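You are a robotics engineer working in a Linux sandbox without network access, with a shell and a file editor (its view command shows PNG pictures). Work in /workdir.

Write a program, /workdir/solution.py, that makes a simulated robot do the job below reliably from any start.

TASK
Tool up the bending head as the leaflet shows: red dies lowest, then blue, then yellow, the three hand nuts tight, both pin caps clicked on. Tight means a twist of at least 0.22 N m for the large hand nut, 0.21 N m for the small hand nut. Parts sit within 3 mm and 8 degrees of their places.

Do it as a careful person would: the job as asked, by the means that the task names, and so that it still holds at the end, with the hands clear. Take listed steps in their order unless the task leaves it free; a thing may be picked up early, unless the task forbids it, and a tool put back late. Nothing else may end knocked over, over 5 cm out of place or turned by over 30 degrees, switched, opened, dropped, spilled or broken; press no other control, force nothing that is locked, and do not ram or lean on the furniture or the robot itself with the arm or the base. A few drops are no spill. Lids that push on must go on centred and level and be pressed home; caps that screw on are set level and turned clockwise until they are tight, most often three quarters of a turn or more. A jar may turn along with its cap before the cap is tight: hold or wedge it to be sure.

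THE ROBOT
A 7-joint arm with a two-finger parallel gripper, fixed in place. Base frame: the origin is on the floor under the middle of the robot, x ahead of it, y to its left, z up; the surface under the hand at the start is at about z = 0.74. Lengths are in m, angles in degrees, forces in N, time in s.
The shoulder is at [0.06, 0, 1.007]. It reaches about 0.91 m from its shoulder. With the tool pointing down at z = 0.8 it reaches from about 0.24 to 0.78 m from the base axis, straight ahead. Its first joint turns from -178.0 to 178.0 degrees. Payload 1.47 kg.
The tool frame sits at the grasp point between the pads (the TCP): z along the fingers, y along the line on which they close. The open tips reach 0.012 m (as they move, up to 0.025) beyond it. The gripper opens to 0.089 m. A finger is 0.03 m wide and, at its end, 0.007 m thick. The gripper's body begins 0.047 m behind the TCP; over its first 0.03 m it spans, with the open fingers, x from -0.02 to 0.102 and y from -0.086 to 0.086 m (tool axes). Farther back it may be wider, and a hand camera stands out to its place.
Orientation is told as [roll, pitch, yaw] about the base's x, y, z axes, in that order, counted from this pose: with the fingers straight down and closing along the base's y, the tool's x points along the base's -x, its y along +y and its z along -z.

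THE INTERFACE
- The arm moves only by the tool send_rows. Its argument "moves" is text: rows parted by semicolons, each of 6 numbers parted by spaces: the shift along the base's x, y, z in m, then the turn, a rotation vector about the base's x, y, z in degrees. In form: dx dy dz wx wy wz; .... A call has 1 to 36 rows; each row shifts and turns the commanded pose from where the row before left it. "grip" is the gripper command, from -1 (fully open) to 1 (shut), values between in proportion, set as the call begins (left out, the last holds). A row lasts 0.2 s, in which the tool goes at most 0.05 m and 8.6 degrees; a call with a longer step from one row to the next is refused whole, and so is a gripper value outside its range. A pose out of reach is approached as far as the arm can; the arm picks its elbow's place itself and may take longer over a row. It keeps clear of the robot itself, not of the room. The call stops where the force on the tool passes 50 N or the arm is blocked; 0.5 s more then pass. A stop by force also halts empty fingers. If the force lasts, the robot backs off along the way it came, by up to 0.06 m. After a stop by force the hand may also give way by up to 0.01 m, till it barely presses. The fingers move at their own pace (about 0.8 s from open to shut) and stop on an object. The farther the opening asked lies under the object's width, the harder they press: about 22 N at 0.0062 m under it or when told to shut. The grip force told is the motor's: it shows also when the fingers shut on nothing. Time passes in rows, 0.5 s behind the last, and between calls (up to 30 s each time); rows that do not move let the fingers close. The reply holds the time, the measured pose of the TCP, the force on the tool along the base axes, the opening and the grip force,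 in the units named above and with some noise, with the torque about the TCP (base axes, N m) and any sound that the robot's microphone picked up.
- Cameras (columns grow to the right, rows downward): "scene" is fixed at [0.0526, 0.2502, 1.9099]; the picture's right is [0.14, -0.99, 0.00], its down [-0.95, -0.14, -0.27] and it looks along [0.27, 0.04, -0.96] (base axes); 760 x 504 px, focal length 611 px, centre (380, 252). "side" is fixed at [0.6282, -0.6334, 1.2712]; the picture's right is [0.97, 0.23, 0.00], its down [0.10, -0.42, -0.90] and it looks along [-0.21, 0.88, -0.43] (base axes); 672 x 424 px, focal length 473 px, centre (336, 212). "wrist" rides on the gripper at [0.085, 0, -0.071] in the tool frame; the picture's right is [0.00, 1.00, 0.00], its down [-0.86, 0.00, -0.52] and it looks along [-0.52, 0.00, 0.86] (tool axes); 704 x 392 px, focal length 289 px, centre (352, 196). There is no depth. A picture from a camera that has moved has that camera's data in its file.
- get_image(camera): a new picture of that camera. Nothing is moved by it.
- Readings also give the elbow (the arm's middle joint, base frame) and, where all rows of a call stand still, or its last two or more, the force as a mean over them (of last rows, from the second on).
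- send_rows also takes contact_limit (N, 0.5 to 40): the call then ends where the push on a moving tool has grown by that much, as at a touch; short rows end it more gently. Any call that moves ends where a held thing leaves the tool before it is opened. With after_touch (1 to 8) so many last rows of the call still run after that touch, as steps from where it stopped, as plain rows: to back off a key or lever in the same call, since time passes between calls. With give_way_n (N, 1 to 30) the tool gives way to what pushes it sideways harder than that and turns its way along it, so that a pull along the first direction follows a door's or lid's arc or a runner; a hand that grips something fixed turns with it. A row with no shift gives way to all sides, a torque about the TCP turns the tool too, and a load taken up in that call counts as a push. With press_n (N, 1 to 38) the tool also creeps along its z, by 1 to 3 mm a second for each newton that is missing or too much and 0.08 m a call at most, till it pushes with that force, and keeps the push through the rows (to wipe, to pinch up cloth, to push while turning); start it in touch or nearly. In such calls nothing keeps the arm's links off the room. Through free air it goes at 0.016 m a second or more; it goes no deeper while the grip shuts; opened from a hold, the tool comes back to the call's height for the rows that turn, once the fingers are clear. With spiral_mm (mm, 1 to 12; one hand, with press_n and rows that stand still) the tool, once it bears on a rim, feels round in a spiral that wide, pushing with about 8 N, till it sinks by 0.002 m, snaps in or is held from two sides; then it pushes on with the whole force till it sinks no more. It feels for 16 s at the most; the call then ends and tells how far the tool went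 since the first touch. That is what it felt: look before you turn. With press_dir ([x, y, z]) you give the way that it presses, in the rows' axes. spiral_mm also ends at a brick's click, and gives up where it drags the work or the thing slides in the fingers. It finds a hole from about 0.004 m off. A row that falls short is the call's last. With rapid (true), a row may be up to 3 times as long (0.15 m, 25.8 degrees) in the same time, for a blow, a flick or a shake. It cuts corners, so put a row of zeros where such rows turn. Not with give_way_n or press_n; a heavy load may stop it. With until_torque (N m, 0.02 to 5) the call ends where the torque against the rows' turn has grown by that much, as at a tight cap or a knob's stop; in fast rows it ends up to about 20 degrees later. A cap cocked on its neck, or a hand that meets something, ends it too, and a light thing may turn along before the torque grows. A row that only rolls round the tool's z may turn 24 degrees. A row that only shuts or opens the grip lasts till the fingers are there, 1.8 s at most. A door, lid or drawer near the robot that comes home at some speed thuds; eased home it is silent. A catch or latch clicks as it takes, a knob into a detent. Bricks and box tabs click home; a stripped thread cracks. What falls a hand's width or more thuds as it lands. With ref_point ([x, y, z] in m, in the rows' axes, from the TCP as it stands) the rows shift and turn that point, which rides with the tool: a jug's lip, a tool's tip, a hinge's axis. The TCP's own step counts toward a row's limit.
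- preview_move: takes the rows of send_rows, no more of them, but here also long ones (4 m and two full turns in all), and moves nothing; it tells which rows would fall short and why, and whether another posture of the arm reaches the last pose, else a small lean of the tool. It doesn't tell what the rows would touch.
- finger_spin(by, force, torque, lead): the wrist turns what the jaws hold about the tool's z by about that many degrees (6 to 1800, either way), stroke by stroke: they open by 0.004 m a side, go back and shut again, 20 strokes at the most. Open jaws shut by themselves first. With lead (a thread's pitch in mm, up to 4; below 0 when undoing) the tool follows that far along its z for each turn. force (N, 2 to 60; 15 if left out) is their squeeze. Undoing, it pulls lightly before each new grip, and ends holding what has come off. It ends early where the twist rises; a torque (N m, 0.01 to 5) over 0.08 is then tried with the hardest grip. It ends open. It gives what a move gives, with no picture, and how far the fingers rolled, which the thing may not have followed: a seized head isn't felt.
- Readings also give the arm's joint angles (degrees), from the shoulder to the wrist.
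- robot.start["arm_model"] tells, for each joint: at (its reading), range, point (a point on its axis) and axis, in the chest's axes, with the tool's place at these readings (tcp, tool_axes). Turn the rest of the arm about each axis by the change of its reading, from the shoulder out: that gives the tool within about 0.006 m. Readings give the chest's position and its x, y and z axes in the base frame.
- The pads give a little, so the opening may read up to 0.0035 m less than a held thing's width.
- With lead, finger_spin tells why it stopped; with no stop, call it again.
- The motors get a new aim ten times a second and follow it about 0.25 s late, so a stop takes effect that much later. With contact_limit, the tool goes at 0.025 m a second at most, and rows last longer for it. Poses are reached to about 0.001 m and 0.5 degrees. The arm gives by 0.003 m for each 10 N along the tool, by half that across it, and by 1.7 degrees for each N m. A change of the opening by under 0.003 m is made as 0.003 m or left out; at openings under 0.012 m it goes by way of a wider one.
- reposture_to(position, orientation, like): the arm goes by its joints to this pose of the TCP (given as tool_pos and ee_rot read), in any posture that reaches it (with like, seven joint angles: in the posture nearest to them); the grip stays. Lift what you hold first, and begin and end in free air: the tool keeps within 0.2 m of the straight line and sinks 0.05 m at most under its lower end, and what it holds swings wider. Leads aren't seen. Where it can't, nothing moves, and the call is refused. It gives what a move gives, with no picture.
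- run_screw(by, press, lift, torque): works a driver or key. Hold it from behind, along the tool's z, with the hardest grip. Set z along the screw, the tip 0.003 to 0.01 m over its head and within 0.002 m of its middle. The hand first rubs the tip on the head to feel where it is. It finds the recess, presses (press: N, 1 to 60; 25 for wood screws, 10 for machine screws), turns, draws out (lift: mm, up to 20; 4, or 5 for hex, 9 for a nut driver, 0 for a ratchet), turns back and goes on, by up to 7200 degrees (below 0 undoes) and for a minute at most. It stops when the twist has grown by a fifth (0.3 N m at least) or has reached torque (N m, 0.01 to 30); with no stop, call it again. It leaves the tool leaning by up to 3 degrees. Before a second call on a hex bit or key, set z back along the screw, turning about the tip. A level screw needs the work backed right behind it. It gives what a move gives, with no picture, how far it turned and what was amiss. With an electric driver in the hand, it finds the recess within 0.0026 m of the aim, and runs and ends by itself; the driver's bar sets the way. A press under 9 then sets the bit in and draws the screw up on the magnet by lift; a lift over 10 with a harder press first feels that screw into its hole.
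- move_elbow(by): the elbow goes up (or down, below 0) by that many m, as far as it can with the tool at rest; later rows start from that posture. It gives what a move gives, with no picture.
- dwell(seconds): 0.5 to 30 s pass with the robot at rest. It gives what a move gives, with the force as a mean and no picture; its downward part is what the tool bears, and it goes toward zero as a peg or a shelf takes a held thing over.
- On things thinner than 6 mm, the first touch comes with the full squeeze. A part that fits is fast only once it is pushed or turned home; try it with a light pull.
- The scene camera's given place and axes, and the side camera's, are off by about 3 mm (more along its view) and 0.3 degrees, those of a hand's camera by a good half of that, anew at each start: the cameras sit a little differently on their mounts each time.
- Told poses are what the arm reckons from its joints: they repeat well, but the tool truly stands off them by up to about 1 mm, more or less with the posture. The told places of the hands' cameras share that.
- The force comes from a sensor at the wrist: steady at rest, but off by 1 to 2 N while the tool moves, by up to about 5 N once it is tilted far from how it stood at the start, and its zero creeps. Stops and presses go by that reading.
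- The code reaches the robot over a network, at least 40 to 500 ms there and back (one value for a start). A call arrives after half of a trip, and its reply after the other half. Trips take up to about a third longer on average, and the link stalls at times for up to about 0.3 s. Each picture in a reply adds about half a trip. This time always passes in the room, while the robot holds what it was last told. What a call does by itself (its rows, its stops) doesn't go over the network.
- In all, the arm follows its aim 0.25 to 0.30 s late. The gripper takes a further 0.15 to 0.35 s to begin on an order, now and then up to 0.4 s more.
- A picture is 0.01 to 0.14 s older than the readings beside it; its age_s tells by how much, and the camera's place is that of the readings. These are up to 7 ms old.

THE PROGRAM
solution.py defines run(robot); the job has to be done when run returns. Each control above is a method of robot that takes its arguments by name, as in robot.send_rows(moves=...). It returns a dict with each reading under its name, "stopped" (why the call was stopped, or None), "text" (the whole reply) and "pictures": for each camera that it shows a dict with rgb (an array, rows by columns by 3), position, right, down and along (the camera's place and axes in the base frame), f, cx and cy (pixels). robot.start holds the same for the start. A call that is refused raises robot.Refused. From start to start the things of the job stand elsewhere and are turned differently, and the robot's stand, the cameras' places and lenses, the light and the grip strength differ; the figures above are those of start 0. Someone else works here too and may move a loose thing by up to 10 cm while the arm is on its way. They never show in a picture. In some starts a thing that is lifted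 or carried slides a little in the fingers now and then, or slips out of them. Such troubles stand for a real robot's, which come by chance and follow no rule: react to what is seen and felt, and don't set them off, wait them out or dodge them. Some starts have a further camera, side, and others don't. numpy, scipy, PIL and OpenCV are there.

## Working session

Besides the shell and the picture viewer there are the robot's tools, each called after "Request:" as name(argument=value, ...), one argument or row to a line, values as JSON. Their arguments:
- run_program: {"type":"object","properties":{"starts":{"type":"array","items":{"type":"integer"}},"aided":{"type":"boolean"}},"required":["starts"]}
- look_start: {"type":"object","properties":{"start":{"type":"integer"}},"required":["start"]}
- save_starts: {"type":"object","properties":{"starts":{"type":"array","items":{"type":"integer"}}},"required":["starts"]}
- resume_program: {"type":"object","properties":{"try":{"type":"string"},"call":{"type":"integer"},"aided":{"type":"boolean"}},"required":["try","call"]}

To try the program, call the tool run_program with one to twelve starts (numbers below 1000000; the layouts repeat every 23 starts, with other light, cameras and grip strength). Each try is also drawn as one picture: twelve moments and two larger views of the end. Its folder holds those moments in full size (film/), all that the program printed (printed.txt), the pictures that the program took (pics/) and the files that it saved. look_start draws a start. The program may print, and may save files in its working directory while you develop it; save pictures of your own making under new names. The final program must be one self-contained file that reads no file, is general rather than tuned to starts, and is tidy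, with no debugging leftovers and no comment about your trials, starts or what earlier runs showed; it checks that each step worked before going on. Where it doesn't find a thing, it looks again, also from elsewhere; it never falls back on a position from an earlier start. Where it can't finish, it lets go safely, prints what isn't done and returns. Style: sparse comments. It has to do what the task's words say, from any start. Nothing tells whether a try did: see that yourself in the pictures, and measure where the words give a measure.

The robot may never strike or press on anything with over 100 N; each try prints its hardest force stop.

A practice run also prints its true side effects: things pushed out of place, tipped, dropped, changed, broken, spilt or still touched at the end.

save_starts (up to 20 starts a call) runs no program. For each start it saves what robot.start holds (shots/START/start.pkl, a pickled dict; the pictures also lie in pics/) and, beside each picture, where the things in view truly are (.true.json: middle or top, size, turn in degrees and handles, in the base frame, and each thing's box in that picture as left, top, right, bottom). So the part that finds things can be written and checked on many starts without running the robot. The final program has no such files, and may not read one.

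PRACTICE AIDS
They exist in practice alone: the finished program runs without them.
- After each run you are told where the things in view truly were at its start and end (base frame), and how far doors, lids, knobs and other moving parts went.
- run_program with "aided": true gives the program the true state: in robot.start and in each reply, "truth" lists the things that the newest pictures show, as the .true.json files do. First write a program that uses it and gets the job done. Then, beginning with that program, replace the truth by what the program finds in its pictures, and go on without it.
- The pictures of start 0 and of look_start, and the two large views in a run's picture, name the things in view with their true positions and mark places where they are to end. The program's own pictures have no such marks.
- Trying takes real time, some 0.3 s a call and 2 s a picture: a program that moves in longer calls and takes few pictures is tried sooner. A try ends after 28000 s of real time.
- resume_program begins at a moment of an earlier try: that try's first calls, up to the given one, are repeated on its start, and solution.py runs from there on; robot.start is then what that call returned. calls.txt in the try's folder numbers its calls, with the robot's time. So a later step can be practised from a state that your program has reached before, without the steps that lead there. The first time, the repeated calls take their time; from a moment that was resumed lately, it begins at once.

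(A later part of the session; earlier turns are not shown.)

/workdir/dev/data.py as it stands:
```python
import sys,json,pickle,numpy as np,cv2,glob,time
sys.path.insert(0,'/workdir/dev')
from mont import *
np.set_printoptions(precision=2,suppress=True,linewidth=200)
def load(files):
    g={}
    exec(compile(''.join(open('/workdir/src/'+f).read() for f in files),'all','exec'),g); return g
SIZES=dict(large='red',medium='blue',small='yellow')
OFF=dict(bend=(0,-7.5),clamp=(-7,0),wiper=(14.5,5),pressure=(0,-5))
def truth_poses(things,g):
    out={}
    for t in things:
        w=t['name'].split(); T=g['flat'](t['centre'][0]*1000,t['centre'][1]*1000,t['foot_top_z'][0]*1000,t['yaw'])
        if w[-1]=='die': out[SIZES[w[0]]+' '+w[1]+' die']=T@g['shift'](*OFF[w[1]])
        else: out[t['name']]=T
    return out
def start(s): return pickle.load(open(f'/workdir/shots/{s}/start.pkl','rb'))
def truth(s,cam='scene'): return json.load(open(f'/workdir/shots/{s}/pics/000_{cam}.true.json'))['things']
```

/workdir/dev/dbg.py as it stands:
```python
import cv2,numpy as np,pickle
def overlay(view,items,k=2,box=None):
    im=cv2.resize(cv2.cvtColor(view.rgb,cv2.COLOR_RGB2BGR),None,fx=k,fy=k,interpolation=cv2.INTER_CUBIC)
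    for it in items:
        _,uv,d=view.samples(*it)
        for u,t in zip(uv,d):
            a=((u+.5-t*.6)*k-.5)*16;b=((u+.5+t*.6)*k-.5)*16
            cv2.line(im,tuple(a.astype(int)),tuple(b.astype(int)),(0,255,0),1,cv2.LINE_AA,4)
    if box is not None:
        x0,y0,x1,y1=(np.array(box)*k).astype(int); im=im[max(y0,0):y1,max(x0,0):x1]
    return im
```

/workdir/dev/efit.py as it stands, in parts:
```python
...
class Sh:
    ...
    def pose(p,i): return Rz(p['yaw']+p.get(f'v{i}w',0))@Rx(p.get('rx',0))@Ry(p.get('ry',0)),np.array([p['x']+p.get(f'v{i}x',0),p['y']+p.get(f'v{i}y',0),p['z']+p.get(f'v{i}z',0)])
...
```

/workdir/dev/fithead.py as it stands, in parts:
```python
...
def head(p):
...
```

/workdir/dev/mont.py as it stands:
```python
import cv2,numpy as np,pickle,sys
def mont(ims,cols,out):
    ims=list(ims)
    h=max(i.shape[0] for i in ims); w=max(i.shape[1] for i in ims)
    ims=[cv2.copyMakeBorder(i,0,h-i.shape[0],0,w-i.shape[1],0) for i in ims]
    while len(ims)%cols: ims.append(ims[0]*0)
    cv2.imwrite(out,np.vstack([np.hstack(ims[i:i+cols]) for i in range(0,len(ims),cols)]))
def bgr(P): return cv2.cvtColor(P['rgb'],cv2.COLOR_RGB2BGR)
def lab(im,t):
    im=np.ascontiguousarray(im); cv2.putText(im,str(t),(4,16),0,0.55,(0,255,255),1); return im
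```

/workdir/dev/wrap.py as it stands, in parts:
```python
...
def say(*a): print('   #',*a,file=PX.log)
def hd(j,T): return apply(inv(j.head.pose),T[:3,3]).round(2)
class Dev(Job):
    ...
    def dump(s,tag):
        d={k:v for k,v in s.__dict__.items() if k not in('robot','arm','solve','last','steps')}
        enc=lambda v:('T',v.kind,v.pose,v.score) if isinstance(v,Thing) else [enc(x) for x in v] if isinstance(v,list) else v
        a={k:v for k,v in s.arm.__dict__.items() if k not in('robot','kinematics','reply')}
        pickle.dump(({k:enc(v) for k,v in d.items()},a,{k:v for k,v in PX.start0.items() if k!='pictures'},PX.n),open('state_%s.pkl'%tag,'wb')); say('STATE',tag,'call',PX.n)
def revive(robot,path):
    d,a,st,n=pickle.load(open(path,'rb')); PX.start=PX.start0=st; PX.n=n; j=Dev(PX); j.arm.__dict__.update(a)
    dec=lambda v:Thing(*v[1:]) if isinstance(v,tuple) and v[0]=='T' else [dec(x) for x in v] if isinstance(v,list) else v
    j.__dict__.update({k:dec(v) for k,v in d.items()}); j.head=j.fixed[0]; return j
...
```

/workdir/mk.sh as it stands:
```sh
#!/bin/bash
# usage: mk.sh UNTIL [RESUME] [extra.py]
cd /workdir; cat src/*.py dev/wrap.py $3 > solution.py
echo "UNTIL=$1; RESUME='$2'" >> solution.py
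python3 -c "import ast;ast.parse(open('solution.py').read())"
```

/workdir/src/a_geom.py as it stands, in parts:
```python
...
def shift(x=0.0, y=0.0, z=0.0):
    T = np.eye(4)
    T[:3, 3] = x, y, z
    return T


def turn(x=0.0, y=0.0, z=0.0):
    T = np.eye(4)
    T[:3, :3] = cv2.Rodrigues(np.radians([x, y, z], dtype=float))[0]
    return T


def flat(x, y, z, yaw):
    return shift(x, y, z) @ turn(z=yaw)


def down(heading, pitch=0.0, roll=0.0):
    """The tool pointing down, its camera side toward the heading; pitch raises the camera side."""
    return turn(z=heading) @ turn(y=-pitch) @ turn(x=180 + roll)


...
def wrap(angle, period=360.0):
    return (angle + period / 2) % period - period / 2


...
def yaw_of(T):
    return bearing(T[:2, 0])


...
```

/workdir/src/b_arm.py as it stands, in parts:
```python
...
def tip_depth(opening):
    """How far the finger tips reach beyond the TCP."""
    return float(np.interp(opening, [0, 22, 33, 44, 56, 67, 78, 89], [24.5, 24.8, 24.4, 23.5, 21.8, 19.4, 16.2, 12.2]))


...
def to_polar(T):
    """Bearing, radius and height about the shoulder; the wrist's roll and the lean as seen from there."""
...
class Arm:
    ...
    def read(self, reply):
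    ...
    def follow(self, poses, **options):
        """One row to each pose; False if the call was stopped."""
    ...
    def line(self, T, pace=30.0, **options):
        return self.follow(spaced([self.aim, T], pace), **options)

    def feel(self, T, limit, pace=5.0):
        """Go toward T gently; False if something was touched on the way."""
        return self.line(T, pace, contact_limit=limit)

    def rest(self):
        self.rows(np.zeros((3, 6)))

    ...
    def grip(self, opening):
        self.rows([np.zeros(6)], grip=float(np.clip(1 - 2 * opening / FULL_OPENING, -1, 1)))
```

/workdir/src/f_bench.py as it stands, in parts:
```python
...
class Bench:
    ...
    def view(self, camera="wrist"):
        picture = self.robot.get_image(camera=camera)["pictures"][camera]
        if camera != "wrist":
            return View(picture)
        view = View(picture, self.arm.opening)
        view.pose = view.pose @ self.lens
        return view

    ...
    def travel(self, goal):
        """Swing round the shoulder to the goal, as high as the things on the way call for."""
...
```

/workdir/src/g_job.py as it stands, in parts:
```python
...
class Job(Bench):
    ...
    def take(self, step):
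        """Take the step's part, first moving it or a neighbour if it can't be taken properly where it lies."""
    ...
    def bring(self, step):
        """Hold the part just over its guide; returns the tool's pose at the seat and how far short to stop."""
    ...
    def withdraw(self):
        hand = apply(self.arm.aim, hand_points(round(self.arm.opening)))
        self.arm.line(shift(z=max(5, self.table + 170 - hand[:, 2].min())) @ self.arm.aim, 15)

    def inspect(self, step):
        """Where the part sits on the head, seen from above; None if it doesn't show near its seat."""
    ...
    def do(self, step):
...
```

```bash
cd /workdir/runs/010_start0; cat > ../../dev/m.py <<'E'
import sys,cv2,numpy as np
# usage: m.py out cols width [crop x0,y0,x1,y1 fractions] files...
out,cols,w=sys.argv[1],int(sys.argv[2]),int(sys.argv[3]); a=sys.argv[4:]; crop=(0,0,1,1)
if ',' in a[0]: crop=list(map(float,a.pop(0).split(',')))
ims=[]
for f in a:
    im=cv2.imread(f); H,W=im.shape[:2]; im=im[int(crop[1]*H):int(crop[3]*H),int(crop[0]*W):int(crop[2]*W)]
    h=int(im.shape[0]*w/im.shape[1]) if not ims else ims[0].shape[0]
    im=cv2.resize(im,(w,h),interpolation=cv2.INTER_AREA if w<im.shape[1] else cv2.INTER_CUBIC); cv2.putText(im,f[-34:],(3,12),0,.42,(255,255,255),1); ims.append(im)
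while len(ims)%cols: ims.append(ims[0]*0)
cv2.imwrite(out,np.vstack([np.hstack(ims[i:i+cols]) for i in range(0,len(ims),cols)]))
E
python3 ../../dev/m.py ../../tmp/a.png 3 440 .3,.25,.7,.85 0275_over.png 0278_touch.png 0281_pressed.png 0317_over.png 0320_touch.png 0326_spun.png 0273*.jpg 0315*.jpg 0285*.jpg
```

```text
(no output)
```

View /workdir/tmp/a.png

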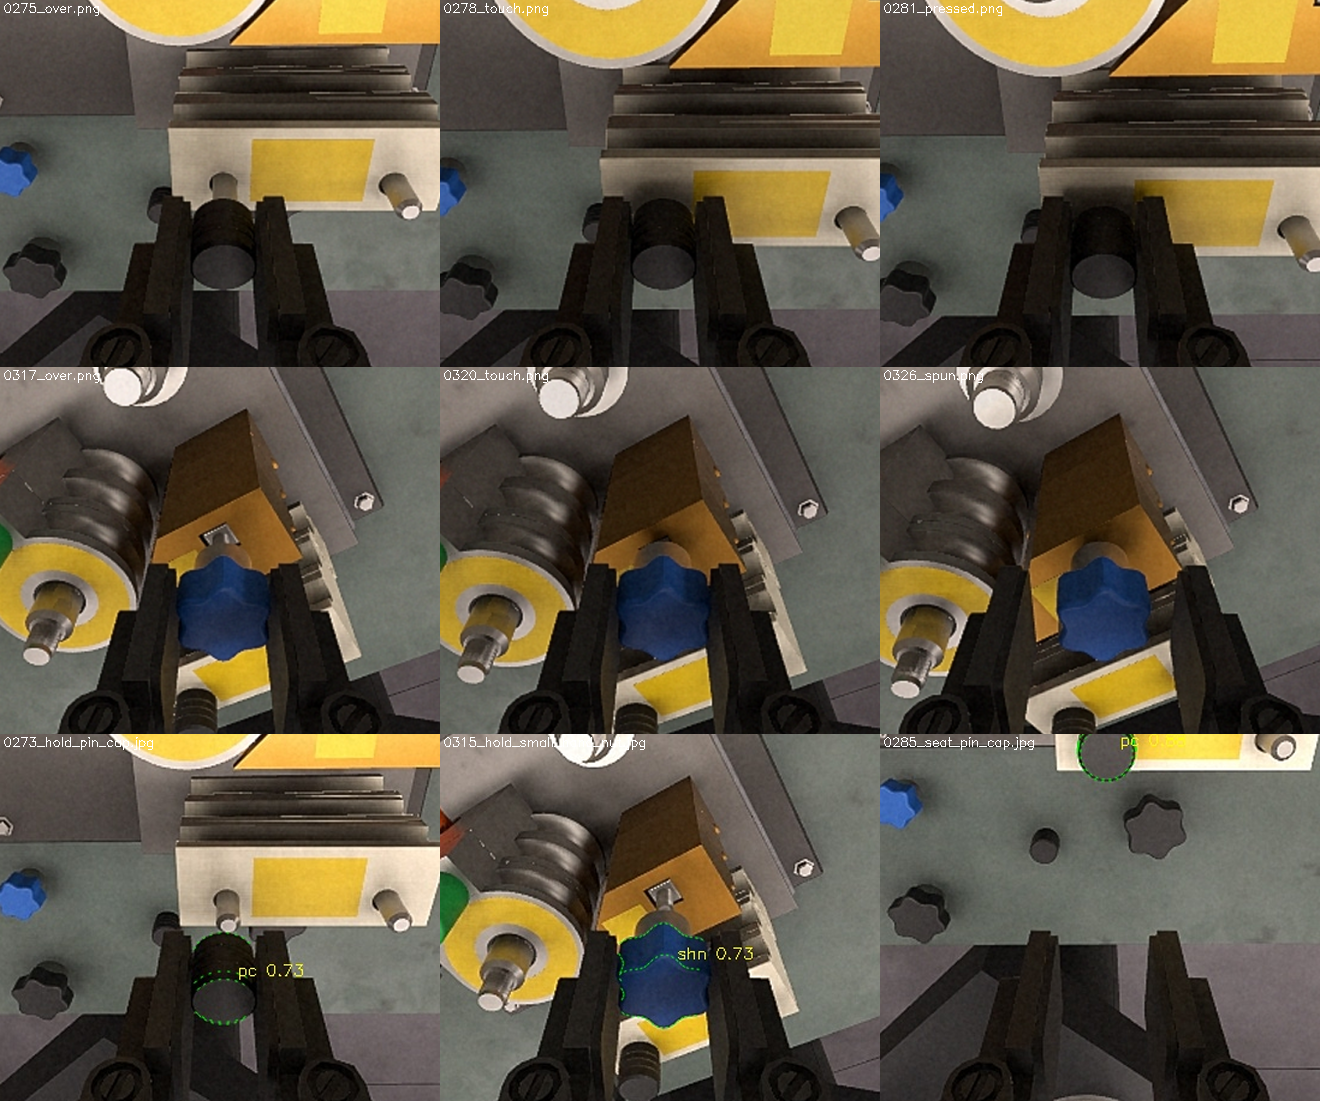

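```bash
cd /workdir; tail -3 runs/010_start0/calls.txt; head -2 runs/010_start0/calls.txt
cat > tmp/x1.py <<'E'
def pic(j,tag):
    v=j.view(); cv2.imwrite('%04d_%s.png'%(PX.n,tag),cv2.resize(v.rgb[:,:,::-1],None,fx=2,fy=2,interpolation=cv2.INTER_CUBIC))
def spin(j,by,lead):
    a=j.arm
    for _ in range(8):
        a.read(PX.finger_spin(by=by,force=15,torque=.3,lead=lead)); a.aim=a.pose; say(a.reply['stopped'],list(a.reply)[14:]); pic(j,'spun')
        if a.reply['fingers rolled']<by-5: break
    j.held=None
def extra(j):
    a=j.arm
    spin(j,720,1.5); j.withdraw(); j.fitted.append(j.inspect(j.steps[15]))
    j.dump(16); j.do(j.steps[16]); j.dump(17)
    for step in j.steps[17:]:
        j.take(step); end,short=j.bring(step); pic(j,'over'); say('end',hd(j,end))
        a.feel(shift(z=-1)@end,4,1.5); a.rest(); pic(j,'touch'); j.dump('nut%d'%len(j.fitted))
        spin(j,720,1.5); j.withdraw(); j.fitted.append(j.inspect(step))
E
./mk.sh 13 /workdir/runs/010_start0/state_nut.pkl tmp/x1.py
```

```text
324 664.4 s get_image
325 692.8 s finger_spin
326 693.0 s get_image
1 0.8 s send_rows
2 4.4 s reposture_to
```

Request:
resume_program(
  try="010_start0",
  call=320,
)

```text
start 0: the program ran to its end; ended at 1207 s after 76 calls; force stops 0; side effects: none; picture: runs/011_start0/film.png
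truly, at the start (base frame, m): large bend die middle [0.464, 0.505, 0.755], turned -35.0 degrees; medium bend die middle [0.013, 0.585, 0.753], turned 1.0 degrees; small bend die middle [0.346, 0.527, 0.751], turned -122.0 degrees; large clamp die middle [0.282, 0.664, 0.755], turned 48.0 degrees; medium clamp die middle [0.26, 0.432, 0.753], turned -52.0 degrees; small clamp die middle [0.12, 0.369, 0.751], turned -108.0 degrees; large wiper die middle [0.602, -0.074, 0.755], turned -85.0 degrees; medium wiper die middle [0.514, 0.233, 0.753], turned 47.0 degrees; small wiper die middle [0.487, -0.014, 0.751], turned -15.0 degrees; large pressure die middle [0.608, 0.095, 0.755], turned 20.0 degrees; medium pressure die middle [0.73, 0.168, 0.753], turned -155.0 degrees; small pressure die middle [0.736, 0.007, 0.751], turned -55.0 degrees; drive pin middle [0.165, 0.68, 0.799], turned 61.0 degrees; tie bar middle [0.651, 0.277, 0.748], turned -4.0 degrees; small hand nut middle [0.249, 0.339, 0.754], turned -64.0 degrees; large hand nut middle [0.189, 0.283, 0.754], turned -129.0 degrees
truly, at the end (base frame, m): large bend die middle [0.43, 0.359, 0.795], turned -45.0 degrees; medium bend die middle [0.43, 0.359, 0.823], turned -45.0 degrees; small bend die middle [0.43, 0.359, 0.847], turned -45.0 degrees; large clamp die middle [0.399, 0.412, 0.795], turned -45.0 degrees; medium clamp die middle [0.399, 0.412, 0.823], turned -45.0 degrees; small clamp die middle [0.399, 0.412, 0.847], turned -45.0 degrees; large wiper die middle [0.45, 0.31, 0.795], turned -46.0 degrees; medium wiper die middle [0.451, 0.31, 0.823], turned -45.0 degrees; small wiper die middle [0.451, 0.31, 0.847], turned -45.0 degrees; large pressure die middle [0.403, 0.275, 0.795],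 turned -45.0 degrees; medium pressure die middle [0.403, 0.276, 0.823], turned -45.0 degrees; small pressure die middle [0.403, 0.276, 0.847], turned -45.0 degrees; drive pin middle [0.445, 0.38, 0.826], turned 46.0 degrees; tie bar middle [0.471, 0.346, 0.866], turned -9.0 degrees; small hand nut middle [0.465, 0.303, 0.871], turned -133.0 degrees; large hand nut middle [0.424, 0.354, 0.888], turned 176.0 degrees
fitted 19
calls 396 real 419 s
```

```bash
cd /workdir; cat > lg.sh <<'E'
#!/bin/bash
# lg.sh RUN [from-pattern] [to-pattern]
f=$(ls -d /workdir/runs/$1*|head -1)/log.txt
sed -n "/${2:-.}/,/${3:-ZZZZ}/p" $f | grep -v "# look \|get_image" | sed 's/q \[[^]]*\]//' | cut -c1-${W:-300}
E
chmod +x lg.sh; ./lg.sh 011
```

```text
   # STATE 15 call 320
321 658.1 finger_spin 1 {'by': 720.0, 'force': 15.0, 'torque': 0.3, 'lead': 1.5} [ 64.4  -5.7 162.1] F [-0.1, -0.3, 0.3] M [0.05, 0.0, -0.03] w 39.3 0.1  ['fingers rolled: 720.0', 'strokes: 6']
   # None ['fingers rolled', 'strokes', 'pictures']
323 709.7 finger_spin 1 {'by': 720.0, 'force': 15.0, 'torque': 0.3, 'lead': 1.5} [ 64.4  -5.6 160.5] F [0.0, -0.2, 0.6] M [0.04, 0.01, -0.02] w 39.3 0.0  ['fingers rolled: 720.0', 'strokes: 6']
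   # None ['fingers rolled', 'strokes', 'pictures']
325 761.1 finger_spin 1 {'by': 720.0, 'force': 15.0, 'torque': 0.3, 'lead': 1.5} [ 64.2  -6.1 159.2] F [-0.2, -0.3, 0.0] M [0.03, -0.03, -0.01] w 39.3 0.1  ['fingers rolled: 720.0', 'strokes: 6']
   # None ['fingers rolled', 'strokes', 'pictures']
327 774.4 finger_spin 1 {'by': 720.0, 'force': 15.0, 'torque': 0.3, 'lead': 1.5} [ 64.2  -6.1 159.2] F [-0.2, -0.6, 0.4] M [0.08, -0.03, -0.02] w 39.3 0.0  ['fingers rolled: 10.0', 'strokes: 2', 'stopped: the twist at the wrist rose to the torque asked for']
   # the twist at the wrist rose to the torque asked for ['fingers rolled', 'strokes', 'pictures']
329 775.8 line 3  [ 64.2  -5.9 195. ] F [-0.4, -0.4, -0.1] M [0.06, -0.05, -0.01] w 39.3 0.0  
330 777.7 travel 6  [ 21.8 -33.7 205.1] F [-0.5, -0.5, 0.3] M [0.08, -0.06, -0.01] w 39.3 0.1  
   # seat small hand nut [-0.16  0.37  0.66  0.    0.   31.15] 0.81
   # STATE 16 call 331
   # grip tie bar [214. 107.   8.] (array([ 25., 660., 770., -29.,  -0.,   0.]), 0.0, True, 40) 0.0s
332 778.8 pick 1 {'grip': 0.1} [ 21.8 -33.7 205.1] F [-0.4, -0.5, 0.5] M [0.07, -0.07, -0.01] w 39.3 0.1  
333 782.5 travel 15  [220.9 112.6 100.2] F [0.0, -0.3, 0.3] M [0.04, 0.01, -0.01] w 39.3 0.0  
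   # grip tie bar [214. 106.   8.] (array([ 25., 660., 770., -28.,  -0.,   0.]), 0.0, True, 40) 0.0s
335 784.0 line 2  [220.9 112.9  69. ] F [-0.4, -0.5, 1.0] M [0.07, -0.07, -0.01] w 39.3 0.0  
336 786.2 line 8 {'contact_limit': 6.0} [220.7 112.1  30. ] F [-0.3, -0.4, 0.7] M [0.06, -0.03, -0.01] w 39.3 0.1  
337 787.5 pick 1 {'grip': 1.0} [220.7 112.1  30.1] F [-0.7, -0.7, 0.6] M [0.05, -0.06, 0.01] w 28.0 21.7  
338 788.5 line 2  [220.9 112.2  44.8] F [-0.3, -0.5, -3.3] M [0.07, -0.07, 0.0] w 28.0 21.4  
339 792.7 travel 17  [ 44.9  32.5 189.1] F [-0.1, -0.6, -3.2] M [0.09, -0.04, -0.01] w 28.0 21.9  
   # off [-0.18  0.38  1.   -0.02 -0.1   0.18]
   # hold tie bar change(tool) [-0.15 -0.33 -0.44] [ 0.   -0.    0.09] 1.00
341 793.7 line 1  [ 44.8  32.7 178.6] F [0.0, -0.2, -2.4] M [0.02, -0.03, -0.01] w 28.0 22.3  
342 797.2 lower 12 {'contact_limit': 5.0} [ 44.6  32.8 148.6] F [-0.9, -0.4, -1.4] M [0.05, -0.15, 0.01] w 28.0 21.6  ['stopped in row 12 touch']
   # lower tie bar end [ 44.78  32.5  147.61] short 0 True calls 1
343 798.5 let_go 1 {'grip': 0.23} [ 44.4  33.3 149. ] F [0.2, 1.1, 0.9] M [0.05, -0.04, -0.01] w 33.3 0.0  
344 799.9 line 4  [ 45.2  32.3 194.2] F [-0.5, -0.7, 0.2] M [0.1, -0.06, -0.01] w 33.5 0.1  
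345 801.8 travel 6  [ -2.4  -2.3 204.9] F [-0.3, -0.2, 0.6] M [0.03, -0.03, -0.01] w 33.5 0.0  
   # seat tie bar [ 0.17  0.12 -0.08  0.    0.   -0.4 ] 0.96
   # STATE 17 call 346
   # grip large hand nut [-116. -217.   13.] (array([ 66., 311., 780., -15.,  -0.,   0.]), 0.0, True, 47.5) 0.0s
347 803.6 pick 1 {'grip': -0.07} [ -2.3  -2.2 204.9] F [-0.3, -0.1, 0.8] M [0.01, -0.04, -0.01] w 47.5 0.0  
348 806.7 travel 12  [-115.9 -217.1  109.8] F [-0.1, -0.5, 0.2] M [0.06, -0.01, -0.01] w 47.5 0.1  
   # grip large hand nut [-116. -217.   13.] (array([ 66., 311., 780., -15.,  -0.,   0.]), 0.0, True, 47.5) 0.0s
350 808.2 line 2  [-116.3 -216.2   77.8] F [-0.4, -0.2, 0.5] M [0.03, -0.07, 0.0] w 47.5 0.1  
351 810.5 line 8 {'contact_limit': 6.0} [-116.3 -216.5   39.1] F [-0.2, -0.7, 0.6] M [0.1, -0.03, -0.01] w 47.5 0.0  
352 812.2 pick 1 {'grip': 1.0} [-116.4 -216.6   39.3] F [-0.3, -0.6, 0.9] M [0.09, -0.05, -0.01] w 37.2 22.1  
353 813.4 line 2  [-116.2 -216.9   54.2] F [-0.4, -0.5, -0.2] M [0.07, -0.06, -0.01] w 37.2 21.7  
354 817.5 travel 17  [ -0.1  -0.9 198.7] F [-0.3, -0.2, -0.2] M [0.02, -0.04, 0.0] w 37.2 22.4  
   # hold large hand nut change(tool) [ 0.87 -0.6  -0.6 ] [-0.   0.   0.4] 0.70
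356 818.5 line 1  [  0.2  -1.4 187.8] F [-0.2, -0.2, -0.5] M [0.03, -0.03, 0.0] w 37.2 22.2  
   # end [  0.18  -1.03 172.66]
358 820.3 line 11 {'contact_limit': 4.0} [  0.1  -0.6 182.4] F [-0.3, -0.6, 0.5] M [0.08, -0.02, 0.0] w 37.2 22.1  ['stopped in row 4 touch']
359 821.5 extra 3  [  0.1  -0.7 182.4] F [-0.4, -0.6, 0.3] M [0.06, -0.02, 0.0] w 37.2 21.5  
   # STATE nut17 call 360
361 875.4 finger_spin 1 {'by': 720.0, 'force': 15.0, 'torque': 0.3, 'lead': 1.5} [  0.3  -0.2 181.2] F [0.0, -0.2, 0.7] M [0.03, 0.01, -0.01] w 55.3 0.0  ['fingers rolled: 720.0', 'strokes: 6']
   # None ['fingers rolled', 'strokes', 'pictures']
363 929.0 finger_spin 1 {'by': 720.0, 'force': 15.0, 'torque': 0.3, 'lead': 1.5} [  0.8   0.6 179.4] F [-0.5, -0.7, 0.3] M [0.1, -0.07, -0.01] w 55.3 0.0  ['fingers rolled: 720.0', 'strokes: 6']
   # None ['fingers rolled', 'strokes', 'pictures']
365 984.1 finger_spin 1 {'by': 720.0, 'force': 15.0, 'torque': 0.3, 'lead': 1.5} [  0.1  -0.2 176.6] F [-0.2, -0.5, 0.0] M [0.09, -0.02, 0.0] w 55.3 0.1  ['fingers rolled: 720.0', 'strokes: 6']
   # None ['fingers rolled', 'strokes', 'pictures']
367 997.6 finger_spin 1 {'by': 720.0, 'force': 15.0, 'torque': 0.3, 'lead': 1.5} [ -0.1  -0.2 176.7] F [-0.3, -0.5, 0.5] M [0.07, -0.03, -0.01] w 55.3 0.1  ['fingers rolled: 11.0', 'strokes: 2', 'stopped: the twist at the wrist rose to the torque asked for']
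   # the twist at the wrist rose to the torque asked for ['fingers rolled', 'strokes', 'pictures']
369 998.9 line 2  [  0.1  -0.1 192.5] F [-0.3, -0.8, 0.1] M [0.12, -0.04, -0.01] w 55.3 0.1  
370 1000.8 travel 6  [-36.7 -33.2 205. ] F [0.2, -0.8, -0.1] M [0.12, 0.05, 0.0] w 55.3 0.1  
   # seat large hand nut [-0.29 -0.17  0.59  0.    0.   41.21] 0.78
   # grip large hand nut [  43. -151.   13.] (array([ 37., 359., 780., 141.,   0.,  -0.]), 0.0, True, 42.5) 0.1s
372 1002.4 pick 1 {'grip': 0.04} [-36.7 -33.2 204.9] F [0.1, -0.6, -0.1] M [0.1, 0.02, -0.01] w 42.5 0.1  
373 1009.7 travel 32  [  43.1 -151.3  109.7] F [0.0, -0.8, 0.3] M [0.12, 0.0, -0.01] w 42.5 0.1  
   # grip large hand nut [  43. -150.   13.] (array([ 37., 360., 780., 141.,   0.,  -0.]), 0.0, True, 42.5) 0.1s
375 1011.2 line 2  [  43.2 -150.8   77.5] F [-0.1, -0.5, -0.2] M [0.08, 0.0, -0.01] w 42.5 0.1  
376 1013.5 line 8 {'contact_limit': 6.0} [  42.9 -150.1   39.5] F [-0.4, -0.4, 0.1] M [0.06, -0.06, -0.01] w 42.5 0.2  
377 1015.2 pick 1 {'grip': 1.0} [  42.7 -150.4   39.3] F [-0.4, -1.1, 0.2] M [0.13, -0.02, -0.01] w 37.2 21.5  
378 1016.2 line 2  [  42.8 -150.7   54.5] F [-0.2, -0.6, -0.2] M [0.1, -0.03, 0.0] w 37.2 21.2  
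379 1023.5 travel 29  [ 75.1  54.8 198.7] F [0.0, -0.7, -0.1] M [0.1, 0.01, -0.01] w 37.2 21.3  
   # hold large hand nut change(tool) [-0.33 -0.74 -0.77] [-0.    0.    0.38] 0.71
381 1024.5 line 1  [ 75.6  55.  187.1] F [-0.1, -0.2, -0.4] M [0.03, -0.01, -0.01] w 37.2 22.1  
   # end [ 75.96  55.05 172.48]
383 1026.4 line 11 {'contact_limit': 4.0} [ 75.5  56.  183.2] F [0.5, -0.2, 0.6] M [0.12, -0.01, -0.01] w 37.2 21.9  ['stopped in row 5 touch']
384 1027.6 extra 3  [ 75.5  56.  183.2] F [2.8, 2.5, -0.6] M [0.09, -0.06, -0.02] w 37.2 22.0  
   # STATE nut18 call 385
386 1080.1 finger_spin 1 {'by': 720.0, 'force': 15.0, 'torque': 0.3, 'lead': 1.5} [ 75.5  55.5 180.3] F [0.0, -0.4, 0.2] M [0.05, 0.01, -0.02] w 55.3 0.1  ['fingers rolled: 720.0', 'strokes: 6']
   # None ['fingers rolled', 'strokes', 'pictures']
388 1135.0 finger_spin 1 {'by': 720.0, 'force': 15.0, 'torque': 0.3, 'lead': 1.5} [ 75.4  55.6 177.4] F [-0.5, -0.6, -0.1] M [0.09, -0.06, -0.02] w 55.3 0.0  ['fingers rolled: 720.0', 'strokes: 6']
   # None ['fingers rolled', 'strokes', 'pictures']
390 1190.8 finger_spin 1 {'by': 720.0, 'force': 15.0, 'torque': 0.3, 'lead': 1.5} [ 76.   55.1 173.9] F [-0.4, -0.5, 0.2] M [0.07, -0.04, -0.02] w 55.3 0.0  ['fingers rolled: 720.0', 'strokes: 6']
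   # None ['fingers rolled', 'strokes', 'pictures']
392 1203.8 finger_spin 1 {'by': 720.0, 'force': 15.0, 'torque': 0.3, 'lead': 1.5} [ 75.4  55.2 173.9] F [-0.5, -0.3, 0.1] M [0.05, -0.06, -0.02] w 55.3 0.0  ['fingers rolled: 10.0', 'strokes: 2', 'stopped: the twist at the wrist rose to the torque asked for']
   # the twist at the wrist rose to the torque asked for ['fingers rolled', 'strokes', 'pictures']
394 1205.0 line 2  [ 75.5  55.8 192.6] F [-0.2, -0.3, 0.0] M [0.04, -0.01, -0.02] w 55.3 0.0  
395 1206.9 travel 6  [ 38.   21.3 204.8] F [-0.6, -0.7, 0.2] M [0.1, -0.07, -0.02] w 55.3 0.1  
   # seat large hand nut [-0.56  0.21  0.72  0.    0.   41.42] 0.74
```

```bash
cd /workdir/runs/011_start0; ls; python3 ../../dev/m.py ../../tmp/a.png 4 330 .3,.25,.7,.85 032[2468]_spun.png 0360_touch.png 036[248]_spun.png 0385_touch.png 038[79]_spun.png 0393_spun.png
```

```text
0322_spun.png
0324_spun.png
0326_spun.png
0328_spun.png
0331_seat_small_hand_nut.jpg
0334_look.jpg
0340_hold_tie_bar.jpg
0346_seat_tie_bar.jpg
0349_look.jpg
0355_hold_large_hand_nut.jpg
0357_over.png
0360_touch.png
0362_spun.png
0364_spun.png
0366_spun.png
0368_spun.png
0371_seat_large_hand_nut.jpg
0374_look.jpg
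0380_hold_large_hand_nut.jpg
0382_over.png
0385_touch.png
0387_spun.png
0389_spun.png
0391_spun.png
0393_spun.png
0396_seat_large_hand_nut.jpg
calls.txt
film
film.png
log.txt
pics
pics.pkl
printed.txt
solution.py
state_15.pkl
state_16.pkl
state_17.pkl
state_nut17.pkl
state_nut18.pkl
```

View /workdir/tmp/a.png

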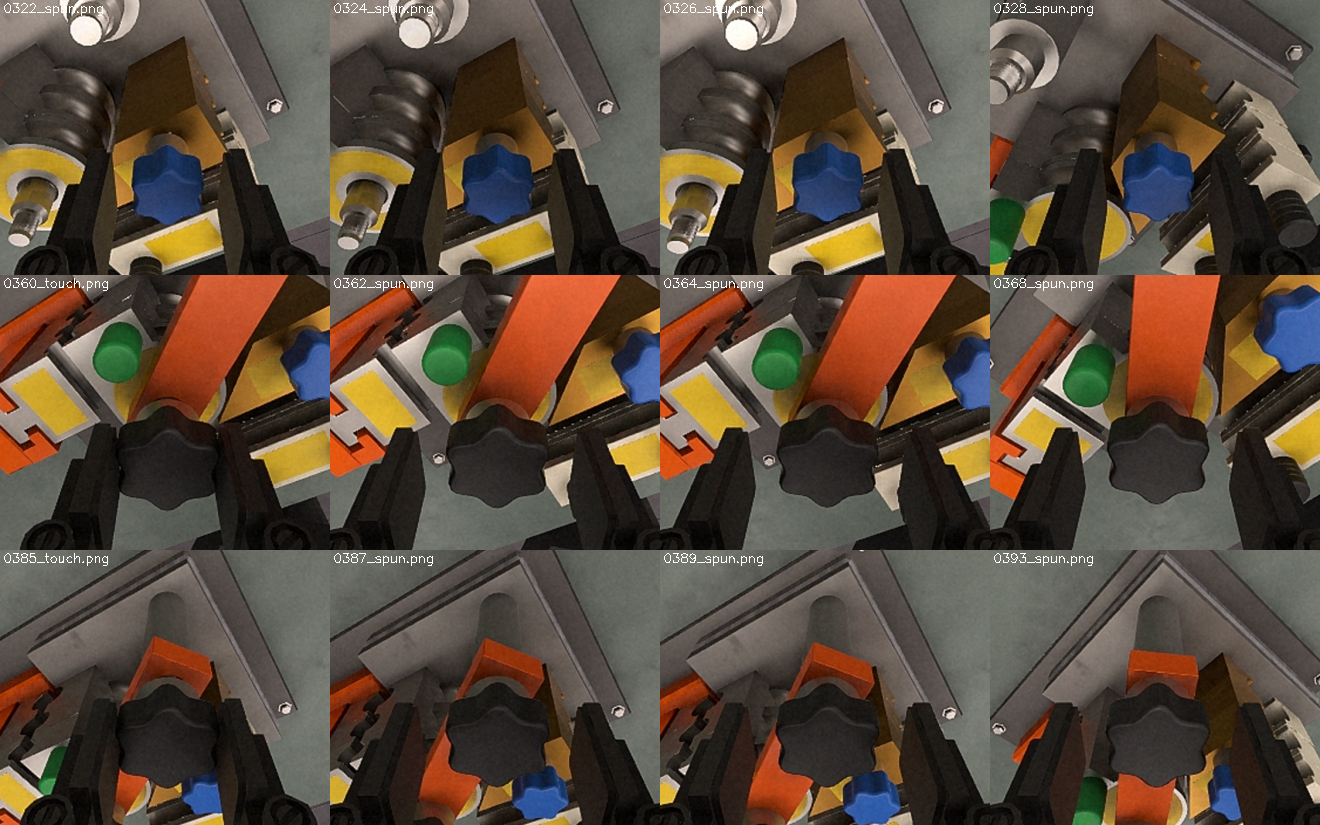

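```bash
cd /workdir; cat > tmp/x1.py <<'E'
def extra(j):
    a=j.arm
    for k in (15,17):
        step=j.steps[k]; th=j.fitted[k]; w=26 if k==15 else 37
        i=min(range(6),key=lambda i:abs(wrap(to_polar(th.pose@down(60*i))[3])))
        T=j.head.pose@step.seat; T=flat(*T[:3,3],yaw_of(th.pose)+60*i)@shift(z=26.5-11+tip_depth(w))@down(0)
        a.grip(w+12); j.travel(shift(z=45)@T); a.line(T,10); a.grip(0); a.rest()
        for n in range(7):
            a.follow([a.aim@turn(z=1.0)]+[a.aim@turn(z=1.0)]*3); say(n,yaw_of(a.pose),a.reply['torque'])
            if abs(a.reply['torque'][2])>.36: break
        a.grip(w+12); j.withdraw(); j.fitted.pop(k); j.fitted.insert(k,j.inspect(step))
E
python3 - <<'E'
import sys,os; sys.path.insert(0,'/workdir/dev')
from data import *
R=[]
for s in range(23):
    for t in truth(s): R.append((round(float(np.hypot(t['centre'][0]*1000-60,t['centre'][1]*1000))),round(float(np.hypot(t['centre'][0]*1000,t['centre'][1]*1000))),s,t['name']))
R.sort(); print(len(R)); print(R[-25:]); print(R[:10])
E
python3 dev/plan.py $(seq 0 22) 2>&1 | cut -c1-260
```

```text
368
[(764, 822, 12, 'medium pressure die'), (770, 777, 18, 'medium clamp die'), (772, 821, 20, 'drive pin'), (772, 830, 16, 'large wiper die'), (774, 801, 16, 'small clamp die'), (781, 834, 20, 'medium clamp die'), (781, 840, 8, 'medium pressure die'), (781, 841, 13, 'medium pressure die'), (781, 841, 21, 'medium pressure die'), (782, 837, 18, 'small pressure die'), (783, 793, 9, 'drive pin'), (785, 828, 4, 'medium pressure die'), (786, 845, 19, 'tie bar'), (790, 827, 11, 'small clamp die'), (798, 855, 10, 'tie bar'), (799, 844, 5, 'medium pressure die'), (813, 873, 17, 'small pressure die'), (816, 829, 1, 'small clamp die'), (817, 876, 13, 'tie bar'), (820, 874, 16, 'medium wiper die'),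 (820, 878, 2, 'large pressure die'), (837, 878, 11, 'large clamp die'), (855, 912, 7, 'small pressure die'), (866, 926, 13, 'large wiper die'), (869, 918, 4, 'tie bar')]
[(210, 267, 11, 'small hand nut'), (247, 307, 14, 'large wiper die'), (265, 311, 21, 'small bend die'), (280, 338, 14, 'large hand nut'), (291, 347, 14, 'medium pressure die'), (295, 335, 15, 'small hand nut'), (306, 356, 12, 'large hand nut'), (311, 340, 0, 'large hand nut'), (316, 373, 11, 'tie bar'), (316, 375, 5, 'small clamp die')]
0  rbd short 22 bbd short 0 ybd short 0 dp short 0 rcd short 10 bcd short 0 ycd short 0 rwd short 24 bwd:F r525 c68 lean7 sp12 ywd short 0 rpd short 20 bpd short 0 ypd short 0 pc short 0 pc short 0 shn short 0 tb short 0 lhn short 0 lhn:F r359 c58 lean8 sp12 1
1  ybd:F r722 c58 lean8 sp12 ycd:F r819 c90 lean40 sp12 bwd:F r373 c63 lean8 sp12 1.1s
2  bbd:F r720 c50 lean0 sp12 ybd:F r740 c58 lean8 sp12 rpd:F r814 c82 lean32 sp12 bpd:F r754 c85 lean14 sp12 pc:F r736 c58 lean8 sp12 tb:F r726 c58 lean8 sp12 0.9s
3 no head
4  ycd:D r418 c0 lean0 sp7 rwd:F r733 c68 lean7 sp12 bpd:F r782 c66 lean16 sp12 ypd:F r738 c58 lean8 sp12 tb:F r852 c90 lean40 sp12 0.9s
5 no head
6  rbd:F r753 c66 lean16 sp12 ybd:F r638 c50 lean0 sp12 1.0s
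7  ypd:F r824 c108 lean40 sp12 0.7s
8  rbd:F r638 c0 lean0 sp12 ybd:F r751 c58 lean8 sp12 rwd:F r586 c63 lean8 sp12 bpd:F r777 c82 lean32 sp12 tb:F r734 c58 lean8 sp12 1.0s
dp [-383.93   68.09   58.25]
    16.0 [ 83. 780. 861.   5.   1. -16.] True False [] 94.2960588979721 True
    24.0 [ 83. 779. 860. -25. -10. -22.] True True [] 92.98246332147698 False
    24.0 [ 83. 778. 860.   5.   2. -24.] True True [] 92.98246332147698 False
    24.0 [ 82. 779. 860.  36.  14. -20.] True True [] 92.98246332147698 False
    24.0 [ 83. 779. 860. 155. -10. -22.] True True [] 92.98246332147698 False
    24.0 [  82.  779.  860. -144.   14.  -20.] True True [] 92.98246332147698 False
    32.0 [ 83. 777. 859. -25. -13. -29.] True True [] 91.74706452654914 False
    32.0 [ 83. 777. 859.   5.   3. -32.] True True [] 91.74706452654914 False
lhn [  81.71 -120.12   13.25]
    0.0 [ 47. 433. 780. -14.  -0.   0.] True True [('head', np.float64(-1.5)), ('blue wiper die', np.float64(0.7)), ('yellow wiper die', np.float64(-5.6)), ('blue pressure die', np.float64(0.7)), ('yellow pressure die', np.float64(-7.6)), ('pin cap', np.float6
    0.0 [ 47. 433. 780.  46.  -0.  -0.] True True [('head', np.float64(-7.1)), ('blue pressure die', np.float64(0.7)), ('yellow pressure die', np.float64(-7.6)), ('pin cap', np.float64(0.7)), ('pin cap', np.float64(-5.6))] 17.531818181818267 True
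    0.0 [ 47. 433. 780. 106.   0.  -0.] True True [('head', np.float64(-7.8)), ('red pressure die', np.float64(-8.3)), ('blue pressure die', np.float64(-11.9)), ('yellow pressure die', np.float64(-1.3)), ('pin cap', np.float64(1.2))] 17.531818181818267 True
    0.0 [  47.  433.  780. -134.    0.    0.] True True [('head', np.float64(-7.1)), ('blue pressure die', np.float64(0.7)), ('yellow pressure die', np.float64(0.7))] 17.531818181818267 True
    0.0 [ 47. 433. 780. -74.  -0.   0.] True True [('head', np.float64(-7.8)), ('red pressure die', np.float64(-8.3)), ('blue pressure die', np.float64(-11.9)), ('yellow pressure die', np.float64(-1.3)), ('pin cap', np.float64(1.2))] 17.531818181818267 True
    58.0 [ 47. 431. 780. -14.  -2.  -8.] True True [('head', np.float64(-3.6)), ('yellow wiper die', np.float64(-4.0)), ('yellow pressure die', np.float64(-8.8)), ('pin cap', np.float64(-6.0))] 16.134911554230143 False
    58.0 [ 47. 435. 780. -14.   2.   8.] True True [('head', np.float64(-3.4)), ('blue wiper die', np.float64(-5.3)), ('yellow wiper die', np.float64(-4.7)), ('blue pressure die', np.float64(-5.5)), ('yellow pressure die', np.float64(-9.6)), ('pin cap', np.flo
    58.0 [ 47. 432. 780.  46.   6.  -6.] True True [('head', np.float64(-7.4)), ('yellow pressure die', np.float64(-10.9)), ('pin cap', np.float64(-0.3)), ('pin cap', np.float64(-6.1))] 16.134911554230143 False
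9  dp:NONE rcd:F r750 c66 lean16 sp12 shn:F r719 c58 lean8 sp12 tb:F r730 c68 lean7 sp12 lhn:NONE 3.7s
10 no head
11  bbd:F r697 c50 lean0 sp12 rcd:F r841 c90 lean40 sp12 ycd:F r797 c74 lean24 sp12 shn:F r211 c58 lean8 sp12 0.7s
12  rbd:F r645 c0 lean0 sp12 ybd:F r603 c50 lean0 sp12 bcd:F r727 c58 lean8 sp12 bwd:F r743 c58 lean8 sp12 bpd:F r758 c85 lean14 sp12 1.1s
tb [267.23 165.19   8.  ]
13  bcd:F r770 c66 lean16 sp12 rwd:F r844 c90 lean40 sp12 bpd:F r777 c74 lean24 sp12 tb:NONE 0.6s
14  rcd:F r724 c58 lean8 sp12 0.8s
15  dp:D r746 c16 lean16 sp12 lhn:F r375 c74 lean24 sp12 1.4s
bwd [168.36 206.13  13.  ]
16  rbd:F r562 c0 lean0 sp12 ybd:F r696 c0 lean0 sp12 ycd:F r782 c66 lean16 sp12 rwd:F r763 c84 lean17 sp12 bwd:NONE pc:F r726 c58 lean8 sp12 1.1s
17  ybd:F r633 c58 lean8 sp12 rwd:F r745 c58 lean8 sp12 ypd:F r805 c117 lean35 sp12 1.0s
18  rbd:F r418 c58 lean8 sp12 bcd:F r767 c66 lean16 sp12 ycd:F r713 c50 lean0 sp12 ypd:F r779 c66 lean16 sp12 1.0s
19  rcd:F r746 c66 lean16 sp12 bwd:F r730 c58 lean8 sp12 tb:F r773 c66 lean16 sp12 lhn:F r749 c58 lean8 sp12 0.7s
20  bbd:F r524 c0 lean0 sp12 dp:D r769 c16 lean16 sp12 bcd:F r778 c66 lean16 sp12 ycd:F r724 c58 lean8 sp12 lhn:D r393 c0 lean0 sp7 0.8s
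21  bwd:F r615 c55 lean0 sp12 ywd:F r388 c58 lean8 sp12 bpd:F r775 c85 lean14 sp12 0.9s
22  bbd:F r654 c50 lean0 sp12 tb:F r731 c58 lean8 sp12 0.8s
```

```bash
cd /workdir; python3 - <<'E'
import pickle
# rebuild a state with all 19 fitted from the logs of the last try
import sys,os; sys.path.insert(0,'/workdir/dev')
from data import *
g=load(sorted(os.listdir('/workdir/src'))); globals().update(g)
d,a,st,n=pickle.load(open('runs/011_start0/state_nut18.pkl','rb'))
H=d['fixed'][0][2]
d['fitted'].append(('T','large hand nut',H@flat(75,55,134,41.4),.8)); d['held']=None
pickle.dump((d,{},st,396),open('tmp/s.pkl','wb'))
E
sed -i 's/PX.n=n; j=Dev(PX); j.arm.__dict__.update(a)/PX.n=n; j=Dev(PX); j.arm.__dict__.update(a)\n    if not a: j.arm.rest(); j.arm.aim=j.arm.pose/' dev/wrap.py; ./mk.sh 13 /workdir/tmp/s.pkl tmp/x1.py
```

```text
(no output)
```

Request:
resume_program(
  try="011_start0",
  call=396,
)

```text
start 0: the program ran to its end; ended at 1255 s after 33 calls; force stops 0; side effects: none; picture: runs/012_start0/film.png
truly, at the start (base frame, m): large bend die middle [0.464, 0.505, 0.755], turned -35.0 degrees; medium bend die middle [0.013, 0.585, 0.753], turned 1.0 degrees; small bend die middle [0.346, 0.527, 0.751], turned -122.0 degrees; large clamp die middle [0.282, 0.664, 0.755], turned 48.0 degrees; medium clamp die middle [0.26, 0.432, 0.753], turned -52.0 degrees; small clamp die middle [0.12, 0.369, 0.751], turned -108.0 degrees; large wiper die middle [0.602, -0.074, 0.755], turned -85.0 degrees; medium wiper die middle [0.514, 0.233, 0.753], turned 47.0 degrees; small wiper die middle [0.487, -0.014, 0.751], turned -15.0 degrees; large pressure die middle [0.608, 0.095, 0.755], turned 20.0 degrees; medium pressure die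 middle [0.73, 0.168, 0.753], turned -155.0 degrees; small pressure die middle [0.736, 0.007, 0.751], turned -55.0 degrees; drive pin middle [0.165, 0.68, 0.799], turned 61.0 degrees; tie bar middle [0.651, 0.277, 0.748], turned -4.0 degrees; small hand nut middle [0.249, 0.339, 0.754], turned -64.0 degrees; large hand nut middle [0.189, 0.283, 0.754], turned -129.0 degrees
truly, at the end (base frame, m): large bend die middle [0.43, 0.359, 0.795], turned -45.0 degrees; medium bend die middle [0.43, 0.359, 0.823], turned -45.0 degrees; small bend die middle [0.43, 0.359, 0.847], turned -45.0 degrees; large clamp die middle [0.399, 0.412, 0.795], turned -45.0 degrees; medium clamp die middle [0.399, 0.412, 0.823], turned -45.0 degrees; small clamp die middle [0.399, 0.412, 0.847], turned -45.0 degrees; large wiper die middle [0.45, 0.31, 0.795], turned -46.0 degrees; medium wiper die middle [0.451, 0.31, 0.823], turned -45.0 degrees; small wiper die middle [0.451, 0.31, 0.847], turned -45.0 degrees; large pressure die middle [0.403, 0.275, 0.795], turned -45.0 degrees; medium pressure die middle [0.403, 0.276, 0.823], turned -45.0 degrees; small pressure die middle [0.403, 0.276, 0.847], turned -45.0 degrees; drive pin middle [0.445, 0.38, 0.826], turned 46.0 degrees; tie bar middle [0.471, 0.346, 0.866], turned -9.0 degrees; small hand nut middle [0.465, 0.303, 0.871], turned -139.0 degrees; large hand nut middle [0.424, 0.354, 0.888], turned 171.0 degrees
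fitted 19
calls 429 real 44 s
```

```bash
cd /workdir; ./lg.sh 012
```

```text
397 1208.3 revive 3  [465.6 341.5 944.4] F [-0.1, -0.6, 0.0] M [0.09, 0.0, -0.01] w 55.3 0.0  
   # STATE 19 call 397
398 1209.8 extra 1 {'grip': 0.14} [ 38.2  21.1 204.6] F [-0.4, -0.6, 0.1] M [0.1, -0.05, -0.01] w 38.5 0.0  
399 1212.9 travel 12  [ 63.7  -6.5 203.7] F [-0.5, -0.7, 0.1] M [0.1, -0.05, -0.01] w 38.5 0.1  
400 1214.5 line 5  [ 64.   -6.6 158.3] F [-0.4, -0.7, 0.3] M [0.11, -0.04, -0.01] w 38.5 0.0  
401 1215.9 extra 1 {'grip': 1.0} [ 64.6  -6.6 158.5] F [0.9, -1.6, 0.0] M [-0.04, -0.13, 0.02] w 26.0 21.6  
402 1217.2 extra 3  [ 64.6  -6.6 158.5] F [1.4, -2.2, 0.2] M [-0.03, -0.1, 0.06] w 26.0 21.8  
403 1218.6 extra 4  [ 64.6  -6.6 158.5] F [-0.1, -1.0, 0.3] M [0.06, 0.07, 0.19] w 26.0 22.5  
   # 0 45.400000000000006 [0.06, 0.07, 0.19]
404 1220.0 extra 4  [ 64.6  -6.6 158.5] F [0.2, -0.9, 0.4] M [-0.03, -0.11, 0.16] w 26.0 22.4  
   # 1 44.500000000000014 [-0.03, -0.11, 0.16]
405 1221.5 extra 4  [ 64.6  -6.6 158.5] F [-0.2, -1.6, 0.0] M [0.31, -0.04, 0.03] w 26.0 22.1  
   # 2 43.400000000000006 [0.31, -0.04, 0.03]
406 1222.9 extra 4  [ 64.6  -6.6 158.4] F [-0.2, -0.6, 0.3] M [-0.14, -0.17, 0.2] w 26.0 22.1  
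   # 3 42.400000000000006 [-0.14, -0.17, 0.2]
407 1224.3 extra 4  [ 64.6  -6.6 158.4] F [0.1, -0.5, 0.0] M [0.26, 0.11, 0.14] w 26.0 21.4  
   # 4 41.49999999999999 [0.26, 0.11, 0.14]
408 1225.8 extra 4  [ 64.6  -6.6 158.4] F [0.1, -1.2, 0.3] M [0.25, 0.01, -0.01] w 26.0 22.2  
   # 5 40.6 [0.25, 0.01, -0.01]
409 1227.2 extra 4  [ 64.6  -6.6 158.4] F [-0.6, -1.7, 0.5] M [0.05, -0.16, 0.22] w 26.0 21.7  
   # 6 39.3 [0.05, -0.16, 0.22]
410 1228.7 extra 1 {'grip': 0.14} [ 64.6  -6.6 158.4] F [-0.5, -0.6, 0.1] M [0.1, -0.04, -0.01] w 38.0 0.1  
411 1229.9 line 3  [ 63.7  -7.4 193.8] F [-0.3, -0.7, 0.1] M [0.09, -0.01, -0.01] w 38.0 0.1  
412 1231.8 travel 6  [ 58.7 -56.9 205.3] F [-0.3, -0.2, 0.0] M [0.04, -0.02, -0.01] w 38.0 0.1  
   # seat small hand nut [ 0.    0.05  0.85  0.    0.   25.5 ] 0.76
414 1233.4 extra 1 {'grip': -0.1} [ 58.7 -56.9 205.2] F [-0.5, -0.3, 0.1] M [0.06, -0.05, -0.02] w 49.3 0.1  
415 1235.5 travel 7  [  0.1  -0.  218.8] F [-0.5, -0.5, 0.1] M [0.08, -0.06, -0.02] w 49.3 0.0  
416 1237.1 line 5  [ -0.3   0.1 173.6] F [-0.2, -0.4, 0.2] M [0.05, -0.01, -0.02] w 49.3 0.0  
417 1239.0 extra 1 {'grip': 1.0} [  0.6   0.3 173.7] F [-0.1, -2.8, 1.9] M [0.0, -0.07, -0.08] w 37.2 21.7  
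418 1240.3 extra 3  [  0.5   0.3 173.7] F [2.5, -0.7, 0.0] M [0.17, -0.06, 0.0] w 37.2 21.9  
419 1241.7 extra 4  [  0.5   0.3 173.7] F [0.6, -3.4, 0.8] M [0.08, -0.08, 0.24] w 37.2 22.0  
   # 0 55.599999999999994 [0.08, -0.08, 0.24]
420 1243.2 extra 4  [  0.5   0.3 173.7] F [1.0, -3.1, 0.9] M [0.04, -0.06, 0.24] w 37.2 22.0  
   # 1 54.599999999999994 [0.04, -0.06, 0.24]
421 1244.6 extra 4  [  0.5   0.3 173.7] F [-0.3, -4.8, 2.1] M [0.15, -0.1, 0.25] w 37.2 21.8  
   # 2 53.40000000000002 [0.15, -0.1, 0.25]
422 1246.0 extra 4  [  0.4   0.3 173.7] F [0.8, -3.7, 1.0] M [0.15, -0.18, 0.31] w 37.2 21.8  
   # 3 52.70000000000001 [0.15, -0.18, 0.31]
423 1247.5 extra 4  [  0.5   0.3 173.7] F [0.2, -1.4, 0.1] M [0.14, -0.24, 0.24] w 37.2 21.8  
   # 4 51.699999999999996 [0.14, -0.24, 0.24]
424 1248.9 extra 4  [  0.5   0.3 173.7] F [0.4, -0.2, 0.1] M [0.18, -0.06, 0.34] w 37.2 22.1  
   # 5 50.599999999999994 [0.18, -0.06, 0.34]
425 1250.4 extra 4  [  0.4   0.3 173.6] F [-0.6, -0.7, 1.0] M [-0.07, -0.02, 0.49] w 37.2 21.4  
   # 6 49.69999999999999 [-0.07, -0.02, 0.49]
426 1251.6 extra 1 {'grip': -0.1} [  0.5   0.3 173.6] F [0.0, -0.4, 0.0] M [0.07, 0.03, -0.01] w 49.3 0.2  
427 1252.6 line 2  [ -0.2   0.3 193.1] F [-0.7, -0.7, 0.3] M [0.1, -0.08, -0.02] w 49.3 0.0  
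428 1254.6 travel 6  [  3.6 -49.8 204.4] F [-0.7, -0.5, 0.1] M [0.08, -0.08, -0.02] w 49.3 0.0  
   # seat large hand nut [-0.51  0.61  2.13  0.    0.   35.63] 0.66
```

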